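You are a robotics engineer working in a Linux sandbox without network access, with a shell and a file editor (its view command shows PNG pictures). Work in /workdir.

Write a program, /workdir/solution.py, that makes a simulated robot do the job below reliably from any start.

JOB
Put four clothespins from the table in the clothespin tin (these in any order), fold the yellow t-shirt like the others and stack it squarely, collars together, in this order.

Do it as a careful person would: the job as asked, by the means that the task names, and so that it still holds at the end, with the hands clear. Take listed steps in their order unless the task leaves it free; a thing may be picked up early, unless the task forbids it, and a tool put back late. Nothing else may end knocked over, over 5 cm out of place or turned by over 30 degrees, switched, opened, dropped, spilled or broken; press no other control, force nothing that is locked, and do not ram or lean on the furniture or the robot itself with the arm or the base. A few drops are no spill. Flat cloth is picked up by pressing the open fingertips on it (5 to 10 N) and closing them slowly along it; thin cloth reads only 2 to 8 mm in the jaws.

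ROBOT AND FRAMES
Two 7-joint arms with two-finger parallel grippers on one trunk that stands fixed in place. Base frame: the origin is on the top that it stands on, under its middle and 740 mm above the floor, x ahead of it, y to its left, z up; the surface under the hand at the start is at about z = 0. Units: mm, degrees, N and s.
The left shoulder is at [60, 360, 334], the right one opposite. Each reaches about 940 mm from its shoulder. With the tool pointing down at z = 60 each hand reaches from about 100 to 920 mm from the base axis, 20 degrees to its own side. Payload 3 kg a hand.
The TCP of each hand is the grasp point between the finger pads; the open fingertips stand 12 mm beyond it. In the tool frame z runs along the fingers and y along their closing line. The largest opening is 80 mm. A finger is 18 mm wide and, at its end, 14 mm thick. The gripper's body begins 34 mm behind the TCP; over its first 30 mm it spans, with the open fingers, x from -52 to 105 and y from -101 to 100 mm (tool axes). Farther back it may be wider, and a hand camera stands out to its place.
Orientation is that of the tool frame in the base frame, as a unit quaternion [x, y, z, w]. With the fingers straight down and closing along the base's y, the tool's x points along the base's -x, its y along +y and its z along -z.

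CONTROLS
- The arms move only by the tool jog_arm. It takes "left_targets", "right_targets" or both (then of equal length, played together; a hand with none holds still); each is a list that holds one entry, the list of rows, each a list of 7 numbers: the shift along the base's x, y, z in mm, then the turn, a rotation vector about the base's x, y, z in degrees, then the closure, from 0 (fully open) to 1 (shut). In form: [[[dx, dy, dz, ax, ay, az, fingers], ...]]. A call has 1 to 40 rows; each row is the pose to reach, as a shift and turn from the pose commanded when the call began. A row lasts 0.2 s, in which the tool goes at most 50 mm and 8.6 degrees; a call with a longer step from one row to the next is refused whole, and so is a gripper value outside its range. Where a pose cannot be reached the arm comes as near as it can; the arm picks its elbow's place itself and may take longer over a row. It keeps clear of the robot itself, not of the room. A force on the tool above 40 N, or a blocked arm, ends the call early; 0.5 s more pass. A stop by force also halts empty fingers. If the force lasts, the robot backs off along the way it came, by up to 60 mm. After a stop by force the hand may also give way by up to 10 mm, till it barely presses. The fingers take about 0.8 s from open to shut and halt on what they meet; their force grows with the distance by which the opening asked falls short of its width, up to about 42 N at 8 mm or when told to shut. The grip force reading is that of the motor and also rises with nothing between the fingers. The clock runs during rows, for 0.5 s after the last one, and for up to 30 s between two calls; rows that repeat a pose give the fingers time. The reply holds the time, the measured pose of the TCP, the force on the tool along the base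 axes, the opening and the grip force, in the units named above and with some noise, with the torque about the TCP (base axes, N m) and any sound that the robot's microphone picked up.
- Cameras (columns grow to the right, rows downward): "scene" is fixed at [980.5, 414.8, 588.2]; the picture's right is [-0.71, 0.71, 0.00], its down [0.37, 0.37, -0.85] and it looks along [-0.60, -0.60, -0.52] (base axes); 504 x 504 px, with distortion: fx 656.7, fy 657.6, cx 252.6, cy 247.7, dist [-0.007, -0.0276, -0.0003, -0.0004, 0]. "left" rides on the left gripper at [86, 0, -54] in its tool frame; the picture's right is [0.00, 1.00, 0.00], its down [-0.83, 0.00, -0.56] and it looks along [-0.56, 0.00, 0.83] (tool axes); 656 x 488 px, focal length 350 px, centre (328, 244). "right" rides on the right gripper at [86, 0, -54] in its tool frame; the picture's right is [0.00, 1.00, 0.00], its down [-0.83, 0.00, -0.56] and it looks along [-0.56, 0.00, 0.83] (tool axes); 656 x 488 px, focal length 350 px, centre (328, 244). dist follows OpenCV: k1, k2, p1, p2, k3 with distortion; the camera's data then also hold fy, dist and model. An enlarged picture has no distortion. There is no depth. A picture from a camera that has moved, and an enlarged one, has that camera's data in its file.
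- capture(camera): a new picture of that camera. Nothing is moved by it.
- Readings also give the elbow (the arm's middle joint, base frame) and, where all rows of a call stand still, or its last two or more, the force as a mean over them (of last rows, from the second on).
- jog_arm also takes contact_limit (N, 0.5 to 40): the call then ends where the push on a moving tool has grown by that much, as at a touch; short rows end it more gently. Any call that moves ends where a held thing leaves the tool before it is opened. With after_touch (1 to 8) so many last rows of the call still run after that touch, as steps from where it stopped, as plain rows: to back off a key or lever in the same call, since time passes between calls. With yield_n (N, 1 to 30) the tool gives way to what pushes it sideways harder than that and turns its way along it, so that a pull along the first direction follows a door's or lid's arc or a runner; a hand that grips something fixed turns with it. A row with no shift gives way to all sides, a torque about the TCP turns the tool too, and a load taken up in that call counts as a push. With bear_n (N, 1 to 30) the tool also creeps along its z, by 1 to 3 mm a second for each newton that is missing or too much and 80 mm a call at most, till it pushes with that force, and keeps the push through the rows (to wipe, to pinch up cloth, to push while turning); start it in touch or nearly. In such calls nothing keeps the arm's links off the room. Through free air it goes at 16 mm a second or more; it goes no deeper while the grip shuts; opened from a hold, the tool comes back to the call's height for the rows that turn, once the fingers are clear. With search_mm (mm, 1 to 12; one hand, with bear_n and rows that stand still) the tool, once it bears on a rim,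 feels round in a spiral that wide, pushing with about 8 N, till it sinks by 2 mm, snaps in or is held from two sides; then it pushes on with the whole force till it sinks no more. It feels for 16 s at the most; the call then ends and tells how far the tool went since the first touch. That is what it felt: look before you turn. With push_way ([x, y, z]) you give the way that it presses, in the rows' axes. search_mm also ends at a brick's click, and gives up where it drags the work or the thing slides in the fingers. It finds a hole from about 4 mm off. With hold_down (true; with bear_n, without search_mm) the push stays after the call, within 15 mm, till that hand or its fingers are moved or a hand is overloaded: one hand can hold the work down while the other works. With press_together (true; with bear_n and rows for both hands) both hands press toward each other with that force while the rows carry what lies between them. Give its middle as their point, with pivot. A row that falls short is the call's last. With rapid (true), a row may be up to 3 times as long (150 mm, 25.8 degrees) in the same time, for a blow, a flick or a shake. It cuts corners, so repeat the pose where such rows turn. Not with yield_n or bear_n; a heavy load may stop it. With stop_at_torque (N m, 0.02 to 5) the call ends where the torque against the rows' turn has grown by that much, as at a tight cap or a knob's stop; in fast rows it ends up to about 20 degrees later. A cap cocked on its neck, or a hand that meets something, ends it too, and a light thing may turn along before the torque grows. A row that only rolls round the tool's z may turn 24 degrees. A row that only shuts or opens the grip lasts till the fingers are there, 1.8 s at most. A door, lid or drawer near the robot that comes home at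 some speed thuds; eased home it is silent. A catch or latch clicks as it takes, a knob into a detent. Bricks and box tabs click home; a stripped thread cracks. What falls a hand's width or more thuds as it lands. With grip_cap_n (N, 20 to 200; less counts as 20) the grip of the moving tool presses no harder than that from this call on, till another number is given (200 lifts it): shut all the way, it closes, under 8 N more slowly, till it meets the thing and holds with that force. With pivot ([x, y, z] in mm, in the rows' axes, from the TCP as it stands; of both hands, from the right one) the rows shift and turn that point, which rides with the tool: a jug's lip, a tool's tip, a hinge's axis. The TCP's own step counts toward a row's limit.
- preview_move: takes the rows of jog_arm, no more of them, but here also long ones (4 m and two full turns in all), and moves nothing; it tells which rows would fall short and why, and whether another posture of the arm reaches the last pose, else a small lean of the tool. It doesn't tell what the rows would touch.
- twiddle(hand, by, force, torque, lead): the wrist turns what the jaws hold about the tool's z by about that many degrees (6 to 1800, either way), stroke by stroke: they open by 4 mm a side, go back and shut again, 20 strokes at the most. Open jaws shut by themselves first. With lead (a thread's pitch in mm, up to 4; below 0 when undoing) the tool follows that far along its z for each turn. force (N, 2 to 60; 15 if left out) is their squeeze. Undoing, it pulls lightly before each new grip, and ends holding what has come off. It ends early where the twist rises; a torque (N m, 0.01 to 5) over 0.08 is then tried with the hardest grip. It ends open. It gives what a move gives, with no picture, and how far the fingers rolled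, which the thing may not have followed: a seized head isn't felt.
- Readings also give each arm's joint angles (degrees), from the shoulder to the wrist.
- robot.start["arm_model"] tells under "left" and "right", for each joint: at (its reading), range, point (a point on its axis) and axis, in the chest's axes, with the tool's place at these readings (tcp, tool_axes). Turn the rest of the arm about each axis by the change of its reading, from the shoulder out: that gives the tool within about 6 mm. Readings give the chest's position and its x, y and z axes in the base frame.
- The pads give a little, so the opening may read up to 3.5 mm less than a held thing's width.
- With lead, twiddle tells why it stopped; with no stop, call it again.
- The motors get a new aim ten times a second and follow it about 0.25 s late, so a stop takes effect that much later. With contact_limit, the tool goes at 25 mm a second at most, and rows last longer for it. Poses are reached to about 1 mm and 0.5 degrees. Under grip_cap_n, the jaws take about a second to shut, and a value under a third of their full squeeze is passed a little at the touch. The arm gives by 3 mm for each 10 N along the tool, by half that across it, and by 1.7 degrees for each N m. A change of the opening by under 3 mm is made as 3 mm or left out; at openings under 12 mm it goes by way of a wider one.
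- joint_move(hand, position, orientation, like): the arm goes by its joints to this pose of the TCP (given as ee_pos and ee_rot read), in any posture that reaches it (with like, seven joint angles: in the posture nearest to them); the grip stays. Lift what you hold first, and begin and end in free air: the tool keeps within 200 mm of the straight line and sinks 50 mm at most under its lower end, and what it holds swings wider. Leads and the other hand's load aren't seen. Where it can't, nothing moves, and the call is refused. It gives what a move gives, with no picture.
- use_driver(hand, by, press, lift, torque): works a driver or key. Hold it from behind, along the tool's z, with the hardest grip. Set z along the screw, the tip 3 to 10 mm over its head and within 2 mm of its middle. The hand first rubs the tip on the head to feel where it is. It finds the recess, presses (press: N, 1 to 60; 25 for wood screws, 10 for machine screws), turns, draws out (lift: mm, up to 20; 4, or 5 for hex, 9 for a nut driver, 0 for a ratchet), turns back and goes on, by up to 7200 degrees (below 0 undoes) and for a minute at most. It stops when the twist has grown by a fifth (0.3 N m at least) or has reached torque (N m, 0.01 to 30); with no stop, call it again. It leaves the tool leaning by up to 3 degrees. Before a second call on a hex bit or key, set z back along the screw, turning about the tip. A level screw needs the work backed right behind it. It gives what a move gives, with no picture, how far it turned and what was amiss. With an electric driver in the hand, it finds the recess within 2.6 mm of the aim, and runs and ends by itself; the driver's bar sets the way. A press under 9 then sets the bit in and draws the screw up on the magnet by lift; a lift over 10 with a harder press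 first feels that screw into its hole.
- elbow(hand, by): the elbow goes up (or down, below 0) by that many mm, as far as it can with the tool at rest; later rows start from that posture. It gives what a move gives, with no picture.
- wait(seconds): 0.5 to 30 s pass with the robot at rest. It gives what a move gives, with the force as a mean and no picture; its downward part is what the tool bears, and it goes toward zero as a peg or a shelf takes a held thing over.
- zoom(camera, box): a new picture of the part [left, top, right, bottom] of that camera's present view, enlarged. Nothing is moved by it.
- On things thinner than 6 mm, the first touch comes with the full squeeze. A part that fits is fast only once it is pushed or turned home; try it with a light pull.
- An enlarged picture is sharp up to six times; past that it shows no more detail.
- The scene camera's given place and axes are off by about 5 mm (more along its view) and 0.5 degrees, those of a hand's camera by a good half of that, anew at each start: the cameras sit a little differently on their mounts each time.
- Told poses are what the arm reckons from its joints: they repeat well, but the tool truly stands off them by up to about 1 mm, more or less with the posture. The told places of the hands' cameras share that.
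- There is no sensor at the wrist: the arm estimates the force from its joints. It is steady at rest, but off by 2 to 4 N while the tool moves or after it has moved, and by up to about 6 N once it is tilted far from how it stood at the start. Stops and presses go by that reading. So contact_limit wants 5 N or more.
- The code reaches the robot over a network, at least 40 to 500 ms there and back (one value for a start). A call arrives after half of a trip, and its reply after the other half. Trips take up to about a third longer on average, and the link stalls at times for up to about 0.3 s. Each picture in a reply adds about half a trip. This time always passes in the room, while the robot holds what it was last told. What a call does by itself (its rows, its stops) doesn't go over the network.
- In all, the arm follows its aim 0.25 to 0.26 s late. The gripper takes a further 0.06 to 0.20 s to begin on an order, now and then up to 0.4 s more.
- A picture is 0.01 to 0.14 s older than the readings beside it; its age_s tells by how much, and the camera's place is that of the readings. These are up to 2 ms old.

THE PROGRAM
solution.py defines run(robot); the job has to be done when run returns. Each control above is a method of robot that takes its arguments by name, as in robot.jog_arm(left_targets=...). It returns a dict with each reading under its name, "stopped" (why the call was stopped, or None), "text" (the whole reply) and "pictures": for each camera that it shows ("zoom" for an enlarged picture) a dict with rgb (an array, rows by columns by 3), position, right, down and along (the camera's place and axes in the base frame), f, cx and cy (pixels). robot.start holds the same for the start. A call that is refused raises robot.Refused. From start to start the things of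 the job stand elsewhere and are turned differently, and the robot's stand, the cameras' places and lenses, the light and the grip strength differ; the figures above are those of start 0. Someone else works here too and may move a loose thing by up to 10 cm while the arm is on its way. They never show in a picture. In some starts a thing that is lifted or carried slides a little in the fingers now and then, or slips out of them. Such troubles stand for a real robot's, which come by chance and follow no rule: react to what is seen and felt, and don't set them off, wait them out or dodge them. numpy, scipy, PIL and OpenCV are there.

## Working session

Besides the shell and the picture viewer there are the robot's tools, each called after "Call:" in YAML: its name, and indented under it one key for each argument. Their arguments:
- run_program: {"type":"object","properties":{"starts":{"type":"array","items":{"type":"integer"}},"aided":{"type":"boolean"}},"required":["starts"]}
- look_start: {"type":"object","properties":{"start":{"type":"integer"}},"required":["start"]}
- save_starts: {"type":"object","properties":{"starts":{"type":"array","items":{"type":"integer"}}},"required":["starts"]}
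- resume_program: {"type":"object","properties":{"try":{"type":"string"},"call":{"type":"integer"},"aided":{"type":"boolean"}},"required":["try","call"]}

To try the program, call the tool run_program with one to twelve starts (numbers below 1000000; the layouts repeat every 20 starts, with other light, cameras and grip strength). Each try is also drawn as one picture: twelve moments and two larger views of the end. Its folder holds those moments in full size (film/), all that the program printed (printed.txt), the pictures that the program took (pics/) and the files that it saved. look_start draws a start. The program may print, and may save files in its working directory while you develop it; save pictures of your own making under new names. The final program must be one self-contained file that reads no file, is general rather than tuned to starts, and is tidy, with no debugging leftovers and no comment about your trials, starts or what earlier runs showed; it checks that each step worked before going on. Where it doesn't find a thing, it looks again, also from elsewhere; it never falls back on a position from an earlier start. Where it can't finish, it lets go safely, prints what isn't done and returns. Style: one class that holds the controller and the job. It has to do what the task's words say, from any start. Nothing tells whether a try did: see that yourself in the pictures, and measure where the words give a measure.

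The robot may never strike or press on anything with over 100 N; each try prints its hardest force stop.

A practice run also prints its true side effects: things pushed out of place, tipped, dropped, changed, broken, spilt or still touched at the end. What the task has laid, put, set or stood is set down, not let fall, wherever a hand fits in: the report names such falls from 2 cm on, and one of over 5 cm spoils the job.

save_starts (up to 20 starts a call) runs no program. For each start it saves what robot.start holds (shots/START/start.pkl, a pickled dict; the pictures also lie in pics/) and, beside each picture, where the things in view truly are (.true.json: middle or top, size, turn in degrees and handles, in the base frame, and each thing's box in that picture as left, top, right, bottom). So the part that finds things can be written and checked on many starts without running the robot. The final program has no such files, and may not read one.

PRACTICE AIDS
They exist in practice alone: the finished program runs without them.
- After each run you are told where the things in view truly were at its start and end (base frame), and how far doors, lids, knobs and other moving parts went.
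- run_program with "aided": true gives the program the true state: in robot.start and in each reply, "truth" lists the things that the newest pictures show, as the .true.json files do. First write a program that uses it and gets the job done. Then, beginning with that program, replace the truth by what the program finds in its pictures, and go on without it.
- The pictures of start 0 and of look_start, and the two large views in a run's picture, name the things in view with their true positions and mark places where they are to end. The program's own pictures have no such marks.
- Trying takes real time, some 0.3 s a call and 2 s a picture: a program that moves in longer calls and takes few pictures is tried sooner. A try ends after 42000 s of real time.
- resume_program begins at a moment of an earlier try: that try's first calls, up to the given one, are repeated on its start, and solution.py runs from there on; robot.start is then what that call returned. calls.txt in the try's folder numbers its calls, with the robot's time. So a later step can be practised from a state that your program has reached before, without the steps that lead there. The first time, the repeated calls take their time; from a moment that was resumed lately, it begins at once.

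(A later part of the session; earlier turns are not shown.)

Call:
run_program:
  starts: [41,42,44,46,47,53]
  aided: true

```text
start 41: the program ran to its end; ended at 128 s after 77 calls; force stops 0; side effects: none; picture: runs/009_start41/film.png
truly, at the start (base frame, mm): clothespin middle [606.0, -206.0, 8.0], turned -1.0 degrees; pin tin top [383.0, -157.0, 4.0], turned 93.0 degrees; clothespin middle [637.0, -244.0, 8.0], turned 4.0 degrees; clothespin middle [605.0, -65.0, 8.0], turned -11.0 degrees; clothespin middle [506.0, -245.0, 8.0], turned 66.0 degrees; yellow t-shirt middle [501.0, 173.0, 34.0], its own corners (two of the hem, then the upper outer ends) [[432.0, 173.0, 2.0], [489.0, 173.0, 1.0], [530.0, 79.0, 1.0], [442.0, 255.0, 5.0]], the middle of its top edge [592.0, 168.0, 2.0], 21% lying open; clothespin tin middle [383.0, -157.0, 25.0], turned 93.0 degrees
truly, at the end (base frame, mm): clothespin middle [396.0, -157.0, 12.0], turned 94.0 degrees; pin tin top [387.0, -158.0, 4.0], turned 94.0 degrees; clothespin middle [375.0, -160.0, 12.0], turned 94.0 degrees; clothespin middle [397.0, -158.0, 28.0], turned 95.0 degrees; clothespin middle [380.0, -161.0, 28.0], turned 94.0 degrees; yellow t-shirt middle [584.0, 315.0, 22.0], its own corners (two of the hem, then the upper outer ends) [[485.0, 211.0, 2.0], [525.0, 259.0, 4.0], [633.0, 219.0, 1.0], [521.0, 388.0, 6.0]], the middle of its top edge [682.0, 321.0, 2.0], 27% lying open; folded blue t-shirt middle [499.0, 528.0, 31.0], turned 115.0 degrees; folded green t-shirt middle [490.0, 527.0, 10.0], turned 115.0 degrees; clothespin tin middle [387.0, -158.0, 25.0], turned 94.0 degrees
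[1. 0. 1.] j[-24.  22. -22. 132.  51.  50.  31.]  
#58 push_pile jog_arm real13 t=91.9 17r  L[540. 488.  22.] w79.8 F[0. 4. 8.] j[-11.  34. -10. 120.  38.  52.  22.]  
#59 push_pile jog_arm real4 t=93.5 5r  L[546. 514. 168.] w80.1 F[ 0. -0.  1.] j[-10.  18. -15. 119.  29.  68.  31.]  
#60 look_at_pile jog_arm real6 t=96.0 10r  L[564. 386. 396.] w80.1 F[0. 0. 0.] j[ 1.  6. -3. 99. -1. 99. -3.]  
#61 look_at_pile capture real1 
pile (array([515., 391.]), np.float64(166.26373291015625))
#62 push_pile jog_arm real12 t=99.7 15r  L[484. 248.  80.] w80.1 F[ 0. -1. -0.] j[ 14.  16.   8. 141. -54.  41. -36.]  
#63 push_pile jog_arm real111 t=103.7 17r  L[546. 433.  20.] w80.1 F[ 2. -2.  1.] j[ -1.  32.  -1. 125. -39.  44. -31.]  
#64 push_pile jog_arm real29 t=105.2 5r  L[561. 408. 170.] w80.1 F[ 2. -0. -0.] j[ -0.  14.   3. 125. -30.  61. -40.]  
#65 look_at_pile jog_arm real7 t=107.4 8r  L[550. 526. 396.] w80.1 F[1. 0. 0.] j[ -9.   8.  -7.  97.  -6.  98. -16.]  
#66 look_at_pile capture real1 
pile (array([500., 530.]), np.float64(206.56505012512207))
#67 withdraw jog_arm real5 t=109.6 8r  L[480. 380. 269.] w80.1 F[1. 0. 1.] j[ -0. -17.  -2. 147.  -1.  50. -62.]  
#68 hover_at_tin jog_arm real6 t=112.2 9r  R[ 358. -387.  124.] w24.6 F[-0. -0.  1.] j[-24. -16.  25. 174.  18.  22. -18.]  
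#69 hover_at_tin capture real2 
#70 hover_at_tin jog_arm real3 t=113.7 2r  R[ 366. -386.   77.] w24.6 F[-1. -2.  1.] j[-33.  -1.  28. 172.   2.   9.  -6.]  
#71 slide_tin jog_arm real4 t=115.4 1r {'contact_limit': 12} R[ 367. -386.   50.] w24.6 F[-0. -0.  0.] j[-23.   8.  10. 169. -29.   3.  17.]  
#72 slide_tin jog_arm real4 t=116.5 1r  R[ 366. -387.   50.] w2.5 F[-1. -0.  1.] j[-23.   8.  10. 169. -30.   3.  16.]  
#73 slide_tin jog_arm real17 t=120.5 16r  R[ 429. -155.   50.] w21.6 F[ 0.  0. -2.] j[-14.  22.  35. 148. -42.  18. -34.]  
#74 slide_tin jog_arm real8 t=123.8 14r  R[ 486. -129.  276.] w21.6 F[0. 0. 0.] j[-28.   9.  54. 118.   4.  78.  27.]  
#75 slide_tin capture real1 
back (array([ 388., -158.]), np.float64(94.0))
#76 withdraw jog_arm real6 t=126.6 9r  L[481. 380. 270.] w80.1 F[ 1. -0.  0.] j[ -0. -17.  -2. 147.  -1.  50. -62.] R[ 480. -380.  270.] w21.6 F[-1.  0.  0.] j[-35. -20.  32. 147.  13.  51. -74.]  
#77 withdraw joint_move real4 t=128.3 {'hand': 'right', 'position': [480.1, -379.7, 269.7], 'orientation': [-0.506, 0.863, -0.001, -0.001], 'like': [0, -17, 0, 143, 0, 52, -60]} R[ 480. -380.  270.] w21.6 F[ 2. -1.  0.] j[ -1. -17.  -2. 148.  -1.  50. -63.]

start 42: the program ran to its end; ended at 149 s after 77 calls; force stops 0; side effects: none; picture: runs/009_start42/film.png
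truly, at the start (base frame, mm): clothespin middle [658.0, -242.0, 8.0], turned 9.0 degrees; pin tin top [401.0, -220.0, 4.0], turned 86.0 degrees; clothespin middle [523.0, -186.0, 8.0], turned 61.0 degrees; clothespin middle [641.0, -173.0, 8.0], turned 1.0 degrees; clothespin middle [609.0, -95.0, 8.0], turned 0.0 degrees; yellow t-shirt middle [501.0, 173.0, 34.0], its own corners (two of the hem, then the upper outer ends) [[432.0, 173.0, 2.0], [489.0, 173.0, 1.0], [530.0, 79.0, 1.0], [442.0, 255.0, 5.0]], the middle of its top edge [592.0, 168.0, 2.0], 21% lying open; clothespin tin middle [401.0, -220.0, 25.0], turned 86.0 degrees
truly, at the end (base frame, mm): clothespin middle [421.0, -227.0, 12.0], turned 86.0 degrees; pin tin top [406.0, -224.0, 4.0], turned 87.0 degrees; clothespin middle [397.0, -226.0, 12.0], turned 86.0 degrees; clothespin middle [420.0, -227.0, 28.0], turned 88.0 degrees; clothespin middle [397.0, -225.0, 28.0], turned 87.0 degrees; yellow t-shirt middle [504.0, 178.0, 27.0], its own corners (two of the hem, then the upper outer ends) [[432.0, 173.0, 2.0], [487.0, 172.0, 1.0], [530.0, 81.0, 1.0], [445.0, 260.0, 5.0]], the middle of its top edge [595.0, 167.0, 2.0], 21% lying open; folded blue t-shirt middle [560.0, 459.0, 31.0], turned 101.0 degrees; folded green t-shirt middle [550.0, 449.0, 10.0], turned 100.0 degrees; clothespin tin middle [406.0, -224.0, 25.0], turned 87.0 degrees
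. 121.  52.  58.  31.]  
#58 push_pile jog_arm real15 t=107.0 11r  L[607. 476.  19.] w79.9 F[ 0. -0. -1.] j[  0.  45. -20. 102.  37.  65.  17.]  
#59 push_pile jog_arm real10 t=109.0 5r  L[623. 501. 170.] w79.9 F[ 2. -0. -2.] j[ -0.  32. -23.  98.  30.  80.  23.]  
#60 look_at_pile jog_arm real10 t=111.5 8r  L[608. 385. 395.] w79.9 F[-1. -0. -1.] j[ 12.  15. -17.  88.   3. 102.  -5.]  
#61 look_at_pile capture real3 
pile (array([551., 393.]), np.float64(158.19859313964844))
#62 push_pile jog_arm real21 t=116.0 16r  L[486. 261.  80.] w79.9 F[-1.  1. -1.] j[ 23.  14.  -4. 144. -59.  34. -40.]  
#63 push_pile jog_arm real63 t=119.0 11r  L[576. 351.  19.] w79.9 F[-1.  0. -1.] j[ 14.  34.  -6. 121. -36.  43. -37.]  
#64 push_pile jog_arm real6 t=120.9 5r  L[583. 321. 170.] w79.9 F[-0. -0. -2.] j[ 15.  16.  -3. 122. -31.  59. -44.]  
#65 look_at_pile jog_arm real6 t=123.7 10r  L[619. 456. 396.] w79.9 F[ 0. -0. -2.] j[  3.  19. -14.  82.   0. 103. -12.]  
#66 look_at_pile capture real2 
pile (array([564., 467.]), np.float64(192.09475708007812))
#67 withdraw jog_arm real6 t=126.8 8r  L[480. 380. 270.] w79.9 F[-0. -1.  0.] j[  8. -18. -10. 148.  -5.  49. -59.]  
#68 hover_at_tin jog_arm real6 t=129.7 9r  R[ 358. -385.  125.] w24.8 F[-2. -2.  0.] j[-25. -16.  26. 174.  19.  22. -18.]  
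#69 hover_at_tin capture real2 
#70 hover_at_tin jog_arm real4 t=131.8 2r  R[ 367. -387.   76.] w24.8 F[-2. -1. -1.] j[-34.  -0.  29. 172.   1.   9.  -6.]  
#71 slide_tin jog_arm real6 t=133.7 1r {'contact_limit': 12} R[ 367. -388.   50.] w24.8 F[-1. -2.  1.] j[-22.   8.   9. 169. -29.   3.  16.]  
#72 slide_tin jog_arm real6 t=135.0 1r  R[ 367. -388.   50.] w2.6 F[-1. -3.  2.] j[-23.   8.  10. 169. -29.   3.  16.]  
#73 slide_tin jog_arm real20 t=139.2 15r  R[ 446. -220.   50.] w21.8 F[-2. -3.  2.] j[-23.  20.  34. 150. -42.  18. -36.]  
#74 slide_tin jog_arm real9 t=142.8 14r  R[ 492. -188.  275.] w21.8 F[-1. -1.  1.] j[-38.   5.  57. 122.   4.  78.  19.]  
#75 slide_tin capture real2 
back (array([ 408., -222.]), np.float64(87.0))
#76 withdraw jog_arm real6 t=146.2 8r  L[480. 380. 270.] w79.9 F[-0. -1. -0.] j[  8. -18. -11. 147.  -4.  50. -60.] R[ 481. -380.  270.] w21.8 F[-1. -1.  1.] j[-39. -21.  36. 147.  15.  52. -75.]  
#77 withdraw joint_move real5 t=148.4 {'hand': 'right', 'position': [480.9, -380.5, 270.1], 'orientation': [-0.502, 0.865, -0.001, -0.001], 'like': [0, -17, 0, 143, 0, 52, -60]} R[ 481. -381.  270.] w21.8 F[-1. -2.  4.] j[ -0. -17.  -2. 147.  -1.  50. -62.]

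start 44: the program ran to its end; ended at 200 s after 93 calls; force stops 0; side effects: none; picture: runs/009_start44/film.png
truly, at the start (base frame, mm): clothespin middle [620.0, -245.0, 8.0], turned 26.0 degrees; clothespin middle [661.0, -169.0, 8.0], turned -2.0 degrees; clothespin middle [480.0, -146.0, 8.0], turned 99.0 degrees; clothespin middle [574.0, -99.0, 8.0], turned -24.0 degrees; yellow t-shirt middle [489.0, 167.0, 34.0], its own corners (two of the hem, then the upper outer ends) [[558.0, 167.0, 2.0], [501.0, 167.0, 1.0], [460.0, 261.0, 1.0], [548.0, 85.0, 5.0]], the middle of its top edge [398.0, 172.0, 2.0], 21% lying open; clothespin tin middle [391.0, -227.0, 25.0], turned 85.0 degrees
truly, at the end (base frame, mm): clothespin middle [620.0, -245.0, 8.0], turned 26.0 degrees; pin tin top [385.0, -227.0, 4.0], turned 86.0 degrees; clothespin middle [661.0, -169.0, 8.0], turned -2.0 degrees; clothespin middle [532.0, -225.0, 8.0], turned 100.0 degrees; clothespin middle [574.0, -99.0, 8.0], turned -24.0 degrees; yellow t-shirt middle [486.0, 176.0, 27.0], its own corners (two of the hem, then the upper outer ends) [[559.0, 168.0, 2.0], [503.0, 184.0, 1.0], [486.0, 288.0, 3.0], [544.0, 85.0, 5.0]], the middle of its top edge [394.0, 188.0, 2.0], 22% lying open; clothespin tin middle [385.0, -227.0, 25.0], turned 86.0 degrees; folded blue t-shirt middle [558.0, 576.0, 31.0], turned 69.0 degrees; folded green t-shirt middle [549.0, 574.0, 10.0], turned 66.0 degrees
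[-21.  55. -24.  73.  34.  85.  16.]  
#74 push_pile jog_arm real24 t=160.7 17r  L[513. 471.  17.] w79.9 F[-0.  1. -0.] j[  1.  35. -20. 122.  35.  56.  10.]  
#75 push_pile jog_arm real6 t=162.2 5r  L[531. 496. 171.] w79.9 F[-0. -0.  1.] j[  2.  19. -25. 119.  24.  72.  18.]  
#76 look_at_pile jog_arm real4 t=164.2 7r  L[526. 384. 395.] w79.9 F[-1.  0. -0.] j[ 13.  -0. -15. 107.  -1.  98.  -2.]  
#77 look_at_pile capture real1 
pile (array([464., 382.]), np.float64(148.62699127197266))
#78 push_pile jog_arm real9 t=168.6 17r  L[389. 256.  79.] w79.9 F[ 2. -2.  1.] j[ 26.   4.  -3. 160. -71.  31. -31.]  
#79 push_pile jog_arm real53 t=172.6 17r  L[518. 476.  19.] w79.9 F[ 1. -2. -1.] j[  7.  29. -21. 136. -88.  16. -35.]  
#80 push_pile jog_arm real4 t=174.1 5r  L[507. 446. 170.] w79.9 F[ 2. -1. -1.] j[  9.  -1. -16. 149. -60.  31. -66.]  
#81 look_at_pile jog_arm real7 t=177.5 14r  L[610. 576. 395.] w79.9 F[-1.  1. -1.] j[ -1.  24. -22.  76.  -1. 104. -24.]  
#82 look_at_pile capture real2 
pile (array([559., 577.]), np.float64(160.25315856933594))
#83 withdraw jog_arm real6 t=180.1 8r  L[480. 380. 270.] w79.9 F[ 1. -1.  0.] j[ 12. -18. -15. 147.  -6.  50. -58.]  
#84 hover_at_tin jog_arm real6 t=182.8 9r  R[ 356. -387.  124.] w24.6 F[0. 1. 1.] j[-28. -17.  31. 174.  23.  23. -22.]  
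#85 hover_at_tin capture real1 
#86 hover_at_tin jog_arm real5 t=184.6 2r  R[ 366. -388.   76.] w24.6 F[1. 0. 1.] j[-41.  -1.  36. 172.  -1.   9.  -5.]  
#87 slide_tin jog_arm real4 t=186.3 1r {'contact_limit': 12} R[ 366. -389.   50.] w24.6 F[ 1. -2.  1.] j[-32.   8.  16. 168. -36.   4.  19.]  
#88 slide_tin jog_arm real4 t=187.4 1r  R[ 366. -389.   50.] w2.7 F[ 1. -2.  1.] j[-32.   8.  16. 168. -36.   4.  19.]  
#89 slide_tin jog_arm real14 t=191.4 15r  R[ 426. -231.   50.] w21.6 F[-1. -1.  0.] j[-31.  20.  40. 153. -48.  17. -32.]  
#90 slide_tin jog_arm real8 t=195.0 14r  R[ 487. -198.  276.] w21.6 F[ 1. -2. -1.] j[-80. -16.  94. 122.  20.  82.   3.]  
#91 slide_tin capture real1 
back (array([ 382., -226.]), np.float64(87.0))
#92 withdraw jog_arm real6 t=197.6 8r  L[480. 380. 270.] w79.9 F[ 1. -1.  0.] j[ 12. -18. -15. 147.  -6.  50. -58.] R[ 479. -380.  270.] w21.6 F[-0.  1.  1.] j[-48. -24.  45. 147.  22.  53. -79.]  
#93 withdraw joint_move real6 t=199.8 {'hand': 'right', 'position': [479.3, -379.8, 270.2], 'orientation': [-0.501, 0.866, 0.001, 0.002], 'like': [0, -17, 0, 143, 0, 52, -60]} R[ 479. -380.  271.] w21.6 F[1. 2. 2.] j[ -1. -18.  -2. 147.  -0.  50. -63.]

start 46: the program ran to its end; ended at 145 s after 77 calls; force stops 0; side effects: none; picture: runs/009_start46/film.png
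truly, at the start (base frame, mm): clothespin middle [644.0, -181.0, 8.0], turned 5.0 degrees; pin tin top [385.0, -235.0, 4.0], turned 122.0 degrees; clothespin middle [505.0, -170.0, 8.0], turned 85.0 degrees; clothespin middle [559.0, -60.0, 8.0], turned -15.0 degrees; clothespin middle [663.0, -228.0, 8.0], turned -5.0 degrees; yellow t-shirt middle [501.0, 173.0, 34.0], its own corners (two of the hem, then the upper outer ends) [[432.0, 173.0, 2.0], [489.0, 173.0, 1.0], [530.0, 79.0, 1.0], [442.0, 255.0, 5.0]], the middle of its top edge [592.0, 168.0, 2.0], 21% lying open; clothespin tin middle [385.0, -235.0, 25.0], turned 122.0 degrees; folded blue t-shirt middle [517.0, 530.0, 31.0], turned 121.0 degrees
truly, at the end (base frame, mm): clothespin middle [386.0, -230.0, 12.0], turned 124.0 degrees; pin tin top [377.0, -236.0, 4.0], turned 124.0 degrees; clothespin middle [370.0, -242.0, 12.0], turned 122.0 degrees; clothespin middle [386.0, -233.0, 28.0], turned 124.0 degrees; clothespin middle [371.0, -242.0, 28.0], turned 124.0 degrees; yellow t-shirt middle [505.0, 186.0, 24.0], its own corners (two of the hem, then the upper outer ends) [[432.0, 173.0, 2.0], [483.0, 174.0, 1.0], [535.0, 86.0, 1.0], [449.0, 273.0, 6.0]], the middle of its top edge [598.0, 172.0, 2.0], 22% lying open; folded blue t-shirt middle [523.0, 535.0, 31.0], turned 119.0 degrees; folded green t-shirt middle [515.0, 533.0, 10.0], turned 118.0 degrees; clothespin tin middle [377.0, -236.0, 25.0], turned 124.0 degrees
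.  55.  51.  32.]  
#58 push_pile jog_arm real26 t=102.6 17r  L[564. 490.  22.] w79.8 F[-1.  5.  6.] j[ -6.  37. -16. 116.  43.  55.  23.]  
#59 push_pile jog_arm real8 t=104.3 5r  L[568. 516. 168.] w80.1 F[-0.  0. -1.] j[ -5.  22. -21. 115.  33.  69.  32.]  
#60 look_at_pile jog_arm real11 t=106.9 10r  L[594. 386. 395.] w80.1 F[-0. -1. -2.] j[  6.  12.  -9.  92.   0. 101.  -4.]  
#61 look_at_pile capture real1 
pile (array([546., 387.]), np.float64(169.87532806396484))
#62 push_pile jog_arm real27 t=111.0 15r  L[523. 242.  80.] w80.1 F[ 1.  2. -0.] j[ 21.  20.  -0. 134. -46.  43. -40.]  
#63 push_pile jog_arm real78 t=114.9 17r  L[574. 440.  19.] w80.1 F[ 0. -1. -0.] j[  5.  36.  -7. 119. -31.  46. -35.]  
#64 push_pile jog_arm real6 t=116.5 5r  L[588. 414. 170.] w80.1 F[-1.  1. -1.] j[  7.  19.  -5. 118. -27.  63. -41.]  
#65 look_at_pile jog_arm real7 t=118.8 8r  L[572. 530. 396.] w80.1 F[-3. -2.  1.] j[ -3.  12. -14.  91.  -4. 100. -17.]  
#66 look_at_pile capture real2 
pile (array([522., 533.]), np.float64(208.61045837402344))
#67 withdraw jog_arm real5 t=121.1 8r  L[480. 379. 270.] w80.1 F[-1.  0. -0.] j[  6. -18.  -8. 147.  -4.  50. -60.]  
#68 hover_at_tin jog_arm real6 t=123.8 9r  R[ 356. -384.  125.] w24.4 F[-1.  0.  2.] j[-30. -18.  33. 174.  26.  23. -22.]  
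#69 hover_at_tin capture real1 
#70 hover_at_tin jog_arm real3 t=125.2 2r  R[ 364. -381.   77.] w24.4 F[-2. -2. -0.] j[-42.  -1.  40. 172.   3.   9.  -6.]  
#71 slide_tin jog_arm real4 t=126.8 1r {'contact_limit': 12} R[ 364. -382.   49.] w24.4 F[0. 0. 0.] j[-32.   8.  17. 169. -36.   4.  22.]  
#72 slide_tin jog_arm real4 t=128.0 1r  R[ 364. -382.   49.] w2.6 F[-1. -0.  1.] j[-32.   8.  17. 169. -36.   4.  22.]  
#73 slide_tin jog_arm real25 t=132.9 20r  R[ 412. -215.   50.] w21.6 F[-1. -1.  0.] j[-38.  23.  48. 153. -56.  20. -61.]  
#74 slide_tin jog_arm real10 t=137.2 18r  R[ 487. -208.  277.] w21.6 F[ 0.  1. -2.] j[-90.  -4. 106. 123.  10.  80.  11.]  
#75 slide_tin capture real1 
back (array([ 374., -238.]), np.float64(124.0))
#76 withdraw jog_arm real6 t=140.1 9r  L[480. 380. 269.] w80.1 F[-0.  0. -1.] j[  6. -17.  -9. 147.  -3.  50. -61.] R[ 480. -381.  270.] w21.6 F[-0.  0. -0.] j[-115.   41.  115.  145.  -42.   63.  -31.]  
#77 withdraw joint_move real11 t=144.5 {'hand': 'right', 'position': [479.7, -380.7, 269.6], 'orientation': [-0.501, 0.865, -0.001, 0.002], 'like': [0, -17, 0, 143, 0, 52, -60]} R[ 480. -381.  270.] w21.6 F[ 0. -1. -1.] j[ -1. -17.  -2. 147.  -1.  50. -62.]

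start 47: the program ran to its end; ended at 126 s after 77 calls; force stops 0; side effects: none; picture: runs/009_start47/film.png
truly, at the start (base frame, mm): clothespin middle [574.0, -52.0, 8.0], turned -33.0 degrees; pin tin top [435.0, -190.0, 4.0], turned 80.0 degrees; clothespin middle [649.0, -157.0, 8.0], turned -2.0 degrees; clothespin middle [626.0, -212.0, 8.0], turned -3.0 degrees; clothespin middle [539.0, -201.0, 8.0], turned 100.0 degrees; yellow t-shirt middle [491.0, 170.0, 34.0], its own corners (two of the hem, then the upper outer ends) [[499.0, 208.0, 2.0], [512.0, 151.0, 2.0], [503.0, 71.0, 1.0], [435.0, 207.0, 1.0]], the middle of its top edge [492.0, 132.0, 54.0], 18% lying open; clothespin tin middle [435.0, -190.0, 25.0], turned 80.0 degrees
truly, at the end (base frame, mm): clothespin middle [448.0, -198.0, 12.0], turned 80.0 degrees; pin tin top [434.0, -195.0, 4.0], turned 80.0 degrees; clothespin middle [426.0, -194.0, 12.0], turned 80.0 degrees; clothespin middle [444.0, -198.0, 28.0], turned 79.0 degrees; clothespin middle [403.0, -192.0, 12.0], turned 80.0 degrees; yellow t-shirt middle [491.0, 173.0, 27.0], its own corners (two of the hem, then the upper outer ends) [[500.0, 208.0, 2.0], [512.0, 151.0, 2.0], [503.0, 71.0, 1.0], [435.0, 207.0, 1.0]], the middle of its top edge [489.0, 137.0, 49.0], 18% lying open; clothespin tin middle [434.0, -195.0, 25.0], turned 80.0 degrees; folded blue t-shirt middle [535.0, 594.0, 31.0], turned 100.0 degrees; folded green t-shirt middle [524.0, 585.0, 10.0], turned 98.0 degrees
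.] j[-20.  42. -31. 102.  47.  71.  25.]  
#58 push_pile jog_arm real16 t=89.8 17r  L[547. 473.  19.] w80.0 F[ 0.  1. -0.] j[  3.  38. -21. 116.  37.  59.  11.]  
#59 push_pile jog_arm real10 t=91.3 5r  L[564. 499. 170.] w80.0 F[ 1. -1. -2.] j[  3.  24. -26. 111.  27.  76.  19.]  
#60 look_at_pile jog_arm real5 t=93.4 7r  L[545. 385. 396.] w80.0 F[ 1.  0. -0.] j[ 14.   3. -17. 103.  -1.  98.  -3.]  
#61 look_at_pile capture real1 
pile (array([496., 387.]), np.float64(150.6422462463379))
#62 push_pile jog_arm real12 t=97.5 17r  L[424. 261.  79.] w80.0 F[ 1.  1. -0.] j[ 27.   8.  -7. 154. -68.  31. -35.]  
#63 push_pile jog_arm real80 t=101.4 17r  L[550. 488.  19.] w80.0 F[-0. -0. -2.] j[  4.  32. -14. 128. -47.  31. -43.]  
#64 push_pile jog_arm real7 t=103.0 5r  L[555. 459. 171.] w80.0 F[ 1.  1. -2.] j[  6.  11. -10. 132. -38.  49. -54.]  
#65 look_at_pile jog_arm real10 t=105.5 10r  L[587. 592. 395.] w80.0 F[-0. -1. -1.] j[ -5.  20. -19.  81.  -3. 102. -24.]  
#66 look_at_pile capture real1 
pile (array([535., 596.]), np.float64(190.30484676361084))
#67 withdraw jog_arm real7 t=108.0 9r  L[479. 380. 270.] w80.0 F[ 1.  0. -0.] j[  7. -18.  -9. 147.  -4.  50. -60.]  
#68 hover_at_tin jog_arm real9 t=110.8 9r  R[ 352. -385.  125.] w24.5 F[-1.  0.  1.] j[-37. -20.  43. 174.  34.  25. -27.]  
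#69 hover_at_tin capture real2 
#70 hover_at_tin jog_arm real5 t=112.5 2r  R[ 364. -385.   77.] w24.5 F[-1. -1.  1.] j[-55.  -1.  52. 172.   6.   9. -10.]  
#71 slide_tin jog_arm real7 t=114.1 1r {'contact_limit': 12} R[ 364. -385.   50.] w24.5 F[0. 1. 1.] j[-45.  10.  27. 167. -50.   6.  30.]  
#72 slide_tin jog_arm real5 t=115.0 1r  R[ 364. -386.   50.] w2.5 F[1. 1. 1.] j[-45.  10.  27. 167. -50.   6.  30.]  
#73 slide_tin jog_arm real21 t=118.6 14r  R[ 475. -197.   50.] w21.5 F[-0.  0.  2.] j[-34.  30.  47. 142. -55.  27. -20.]  
#74 slide_tin jog_arm real8 t=121.8 13r  R[ 523. -161.  276.] w21.5 F[ 0. -1.  2.] j[-38.  18.  63. 113.  -6.  80.  29.]  
#75 slide_tin capture real1 
back (array([ 438., -194.]), np.float64(80.0))
#76 withdraw jog_arm real5 t=124.4 8r  L[481. 380. 270.] w80.0 F[ 0.  0. -0.] j[  7. -17. -10. 147.  -4.  50. -60.] R[ 480. -379.  270.] w21.5 F[-0.  1.  2.] j[-47. -24.  43. 147.  20.  53. -78.]  
#77 withdraw joint_move real4 t=126.4 {'hand': 'right', 'position': [479.8, -379.3, 269.9], 'orientation': [-0.501, 0.865, 0.0, 0.001], 'like': [0, -17, 0, 143, 0, 52, -60]} R[ 480. -379.  270.] w21.5 F[0. 0. 1.] j[ -1. -18.  -2. 148.  -1.  50. -62.]

start 53: the program ran to its end; ended at 158 s after 77 calls; force stops 0; side effects: none; picture: runs/009_start53/film.png
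truly, at the start (base frame, mm): clothespin middle [531.0, -223.0, 8.0], turned 98.0 degrees; pin tin top [439.0, -245.0, 4.0], turned 94.0 degrees; clothespin middle [623.0, -217.0, 8.0], turned -4.0 degrees; clothespin middle [655.0, -177.0, 8.0], turned 2.0 degrees; clothespin middle [555.0, -65.0, 8.0], turned 1.0 degrees; yellow t-shirt middle [489.0, 167.0, 34.0], its own corners (two of the hem, then the upper outer ends) [[558.0, 167.0, 2.0], [501.0, 167.0, 1.0], [460.0, 261.0, 1.0], [548.0, 85.0, 5.0]], the middle of its top edge [398.0, 172.0, 2.0], 21% lying open; clothespin tin middle [439.0, -245.0, 25.0], turned 94.0 degrees
truly, at the end (base frame, mm): clothespin middle [443.0, -244.0, 12.0], turned 97.0 degrees; pin tin top [435.0, -246.0, 4.0], turned 96.0 degrees; clothespin middle [424.0, -246.0, 12.0], turned 96.0 degrees; clothespin middle [444.0, -244.0, 28.0], turned 97.0 degrees; clothespin middle [427.0, -247.0, 28.0], turned 97.0 degrees; yellow t-shirt middle [488.0, 169.0, 32.0], its own corners (two of the hem, then the upper outer ends) [[558.0, 167.0, 2.0], [501.0, 167.0, 1.0], [458.0, 259.0, 1.0], [548.0, 85.0, 5.0]], the middle of its top edge [397.0, 173.0, 2.0], 21% lying open; folded blue t-shirt middle [493.0, 523.0, 31.0], turned 63.0 degrees; clothespin tin middle [435.0, -246.0, 25.0], turned 96.0 degrees; folded green t-shirt middle [484.0, 520.0, 10.0], turned 61.0 degrees
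] j[-20.  41. -18.  98.  26.  73.  14.]  
#58 push_pile jog_arm real33 t=112.7 17r  L[467. 478.  19.] w80.0 F[3. 3. 2.] j[-10.  28. -11. 132.  34.  49.  12.]  
#59 push_pile jog_arm real12 t=114.6 5r  L[481. 506. 171.] w80.0 F[4. 0. 1.] j[ -8.  11. -18. 129.  22.  67.  22.]  
#60 look_at_pile jog_arm real8 t=117.1 8r  L[527. 385. 396.] w80.0 F[ 4. -0.  3.] j[  4.  -0.  -6. 107.  -1.  98.  -2.]  
#61 look_at_pile capture real2 
pile (array([426., 386.]), np.float64(154.4861297607422))
#62 push_pile jog_arm real22 t=122.2 17r  L[365. 253.  79.] w80.0 F[0. 1. 2.] j[ 16.   3.  10. 162. -66.  34. -28.]  
#63 push_pile jog_arm real59 t=126.4 17r  L[443. 425.  20.] w80.0 F[ 0. -2.  2.] j[   0.   21.   -9.  148. -104.   22.  -21.]  
#64 push_pile jog_arm real5 t=128.5 5r  L[431. 398. 170.] w80.0 F[-2. -0.  0.] j[  4. -13.  -6. 163. -64.  32. -61.]  
#65 look_at_pile jog_arm real8 t=132.4 15r  L[543. 524. 395.] w80.0 F[2. 1. 1.] j[ -4.   6. -13.  99.  -6.  98. -16.]  
#66 look_at_pile capture real3 
pile (array([489., 523.]), np.float64(153.43495178222656))
#67 withdraw jog_arm real6 t=135.5 8r  L[480. 379. 271.] w80.0 F[2. 1. 2.] j[  8. -18. -11. 147.  -4.  50. -60.]  
#68 hover_at_tin jog_arm real6 t=138.7 9r  R[ 358. -381.  125.] w24.5 F[-0.  1. -0.] j[-25. -16.  28. 174.  20.  22. -17.]  
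#69 hover_at_tin capture real2 
#70 hover_at_tin jog_arm real4 t=141.0 2r  R[ 367. -383.   76.] w24.5 F[-1.  1. -1.] j[-35.  -0.  31. 172.   0.   9.  -6.]  
#71 slide_tin jog_arm real5 t=142.9 1r {'contact_limit': 12} R[ 367. -383.   50.] w24.5 F[-3.  1.  1.] j[-26.   8.  13. 169. -31.   3.  15.]  
#72 slide_tin jog_arm real4 t=144.2 1r  R[ 367. -384.   50.] w2.6 F[-3.  2.  1.] j[-26.   8.  13. 169. -31.   3.  15.]  
#73 slide_tin jog_arm real21 t=148.5 16r  R[ 476. -240.   49.] w21.5 F[-1.  2. -0.] j[-28.  23.  36. 146. -43.  20. -49.]  
#74 slide_tin jog_arm real9 t=152.5 15r  R[ 522. -214.  276.] w21.5 F[-2.  1.  0.] j[-33.  10.  50. 117.  -0.  80.  18.]  
#75 slide_tin capture real2 
back (array([ 434., -246.]), np.float64(96.0))
#76 withdraw jog_arm real6 t=155.8 8r  L[480. 379. 270.] w80.0 F[2. 0. 0.] j[  8. -17. -11. 147.  -4.  50. -60.] R[ 481. -380.  271.] w21.5 F[0. 1. 0.] j[-38. -21.  34. 147.  15.  52. -74.]  
#77 withdraw joint_move real5 t=157.9 {'hand': 'right', 'position': [480.7, -379.8, 270.7], 'orientation': [-0.499, 0.866, 0.001, -0.001], 'like': [0, -17, 0, 143, 0, 52, -60]} R[ 481. -380.  271.] w21.5 F[-2. -0. -1.] j[ -1. -17.  -2. 147.  -1.  50. -62.]
```

```bash
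cd /workdir; ls dev runs; cat /tmp/ds.log | tail -50; nproc
```

```text
dev:
__pycache__
act.py
arm.py
cloth.py
exp0.py
exp1.py
exp2.py
exp3.py
exp4.py
fake.py
jit.py
job.py
job_v1.py
lib.py
mont.py
realpics.py
runfake.py
tail.py

runs:
002_start1
003_start0
004_start0
004_start1
004_start3
005_start16
005_start2
006_start0
007_start24
007_start25
007_start26
007_start27
007_start28
007_start29
007_start30
007_start31
007_start32
007_start33
007_start35
007_start38
008_start0
008_start1
008_start3
008_start5
009_start41
009_start42
009_start44
009_start46
009_start47
009_start53
--- 12 t=113 cost 30min

--- 13 t=111 cost 30min

--- 14 t=82 cost 20min

--- 15 t=82 cost 20min

--- 16 t=84 cost 20min

--- 17 t=84 cost 20min

--- 18 t=97 cost 25min

--- 19 t=98 cost 25min

--- 20 t=97 cost 25min

--- 21 t=98 cost 25min

--- 22 t=83 cost 20min

--- 23 t=99 cost 25min

--- 24 t=83 cost 20min

--- 25 t=84 cost 20min

--- 26 t=112 cost 30min

27 overstretch 62
29 overstretch 66
--- 27 t=113 cost 30min

--- 28 t=98 cost 25min

--- 29 t=99 cost 25min

--- 30 t=84 cost 20min

--- 31 t=98 cost 25min

--- 32 t=98 cost 25min

--- 33 t=98 cost 25min

--- 34 t=90 cost 24min

19 overstretch 73
21 overstretch 77
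2
```

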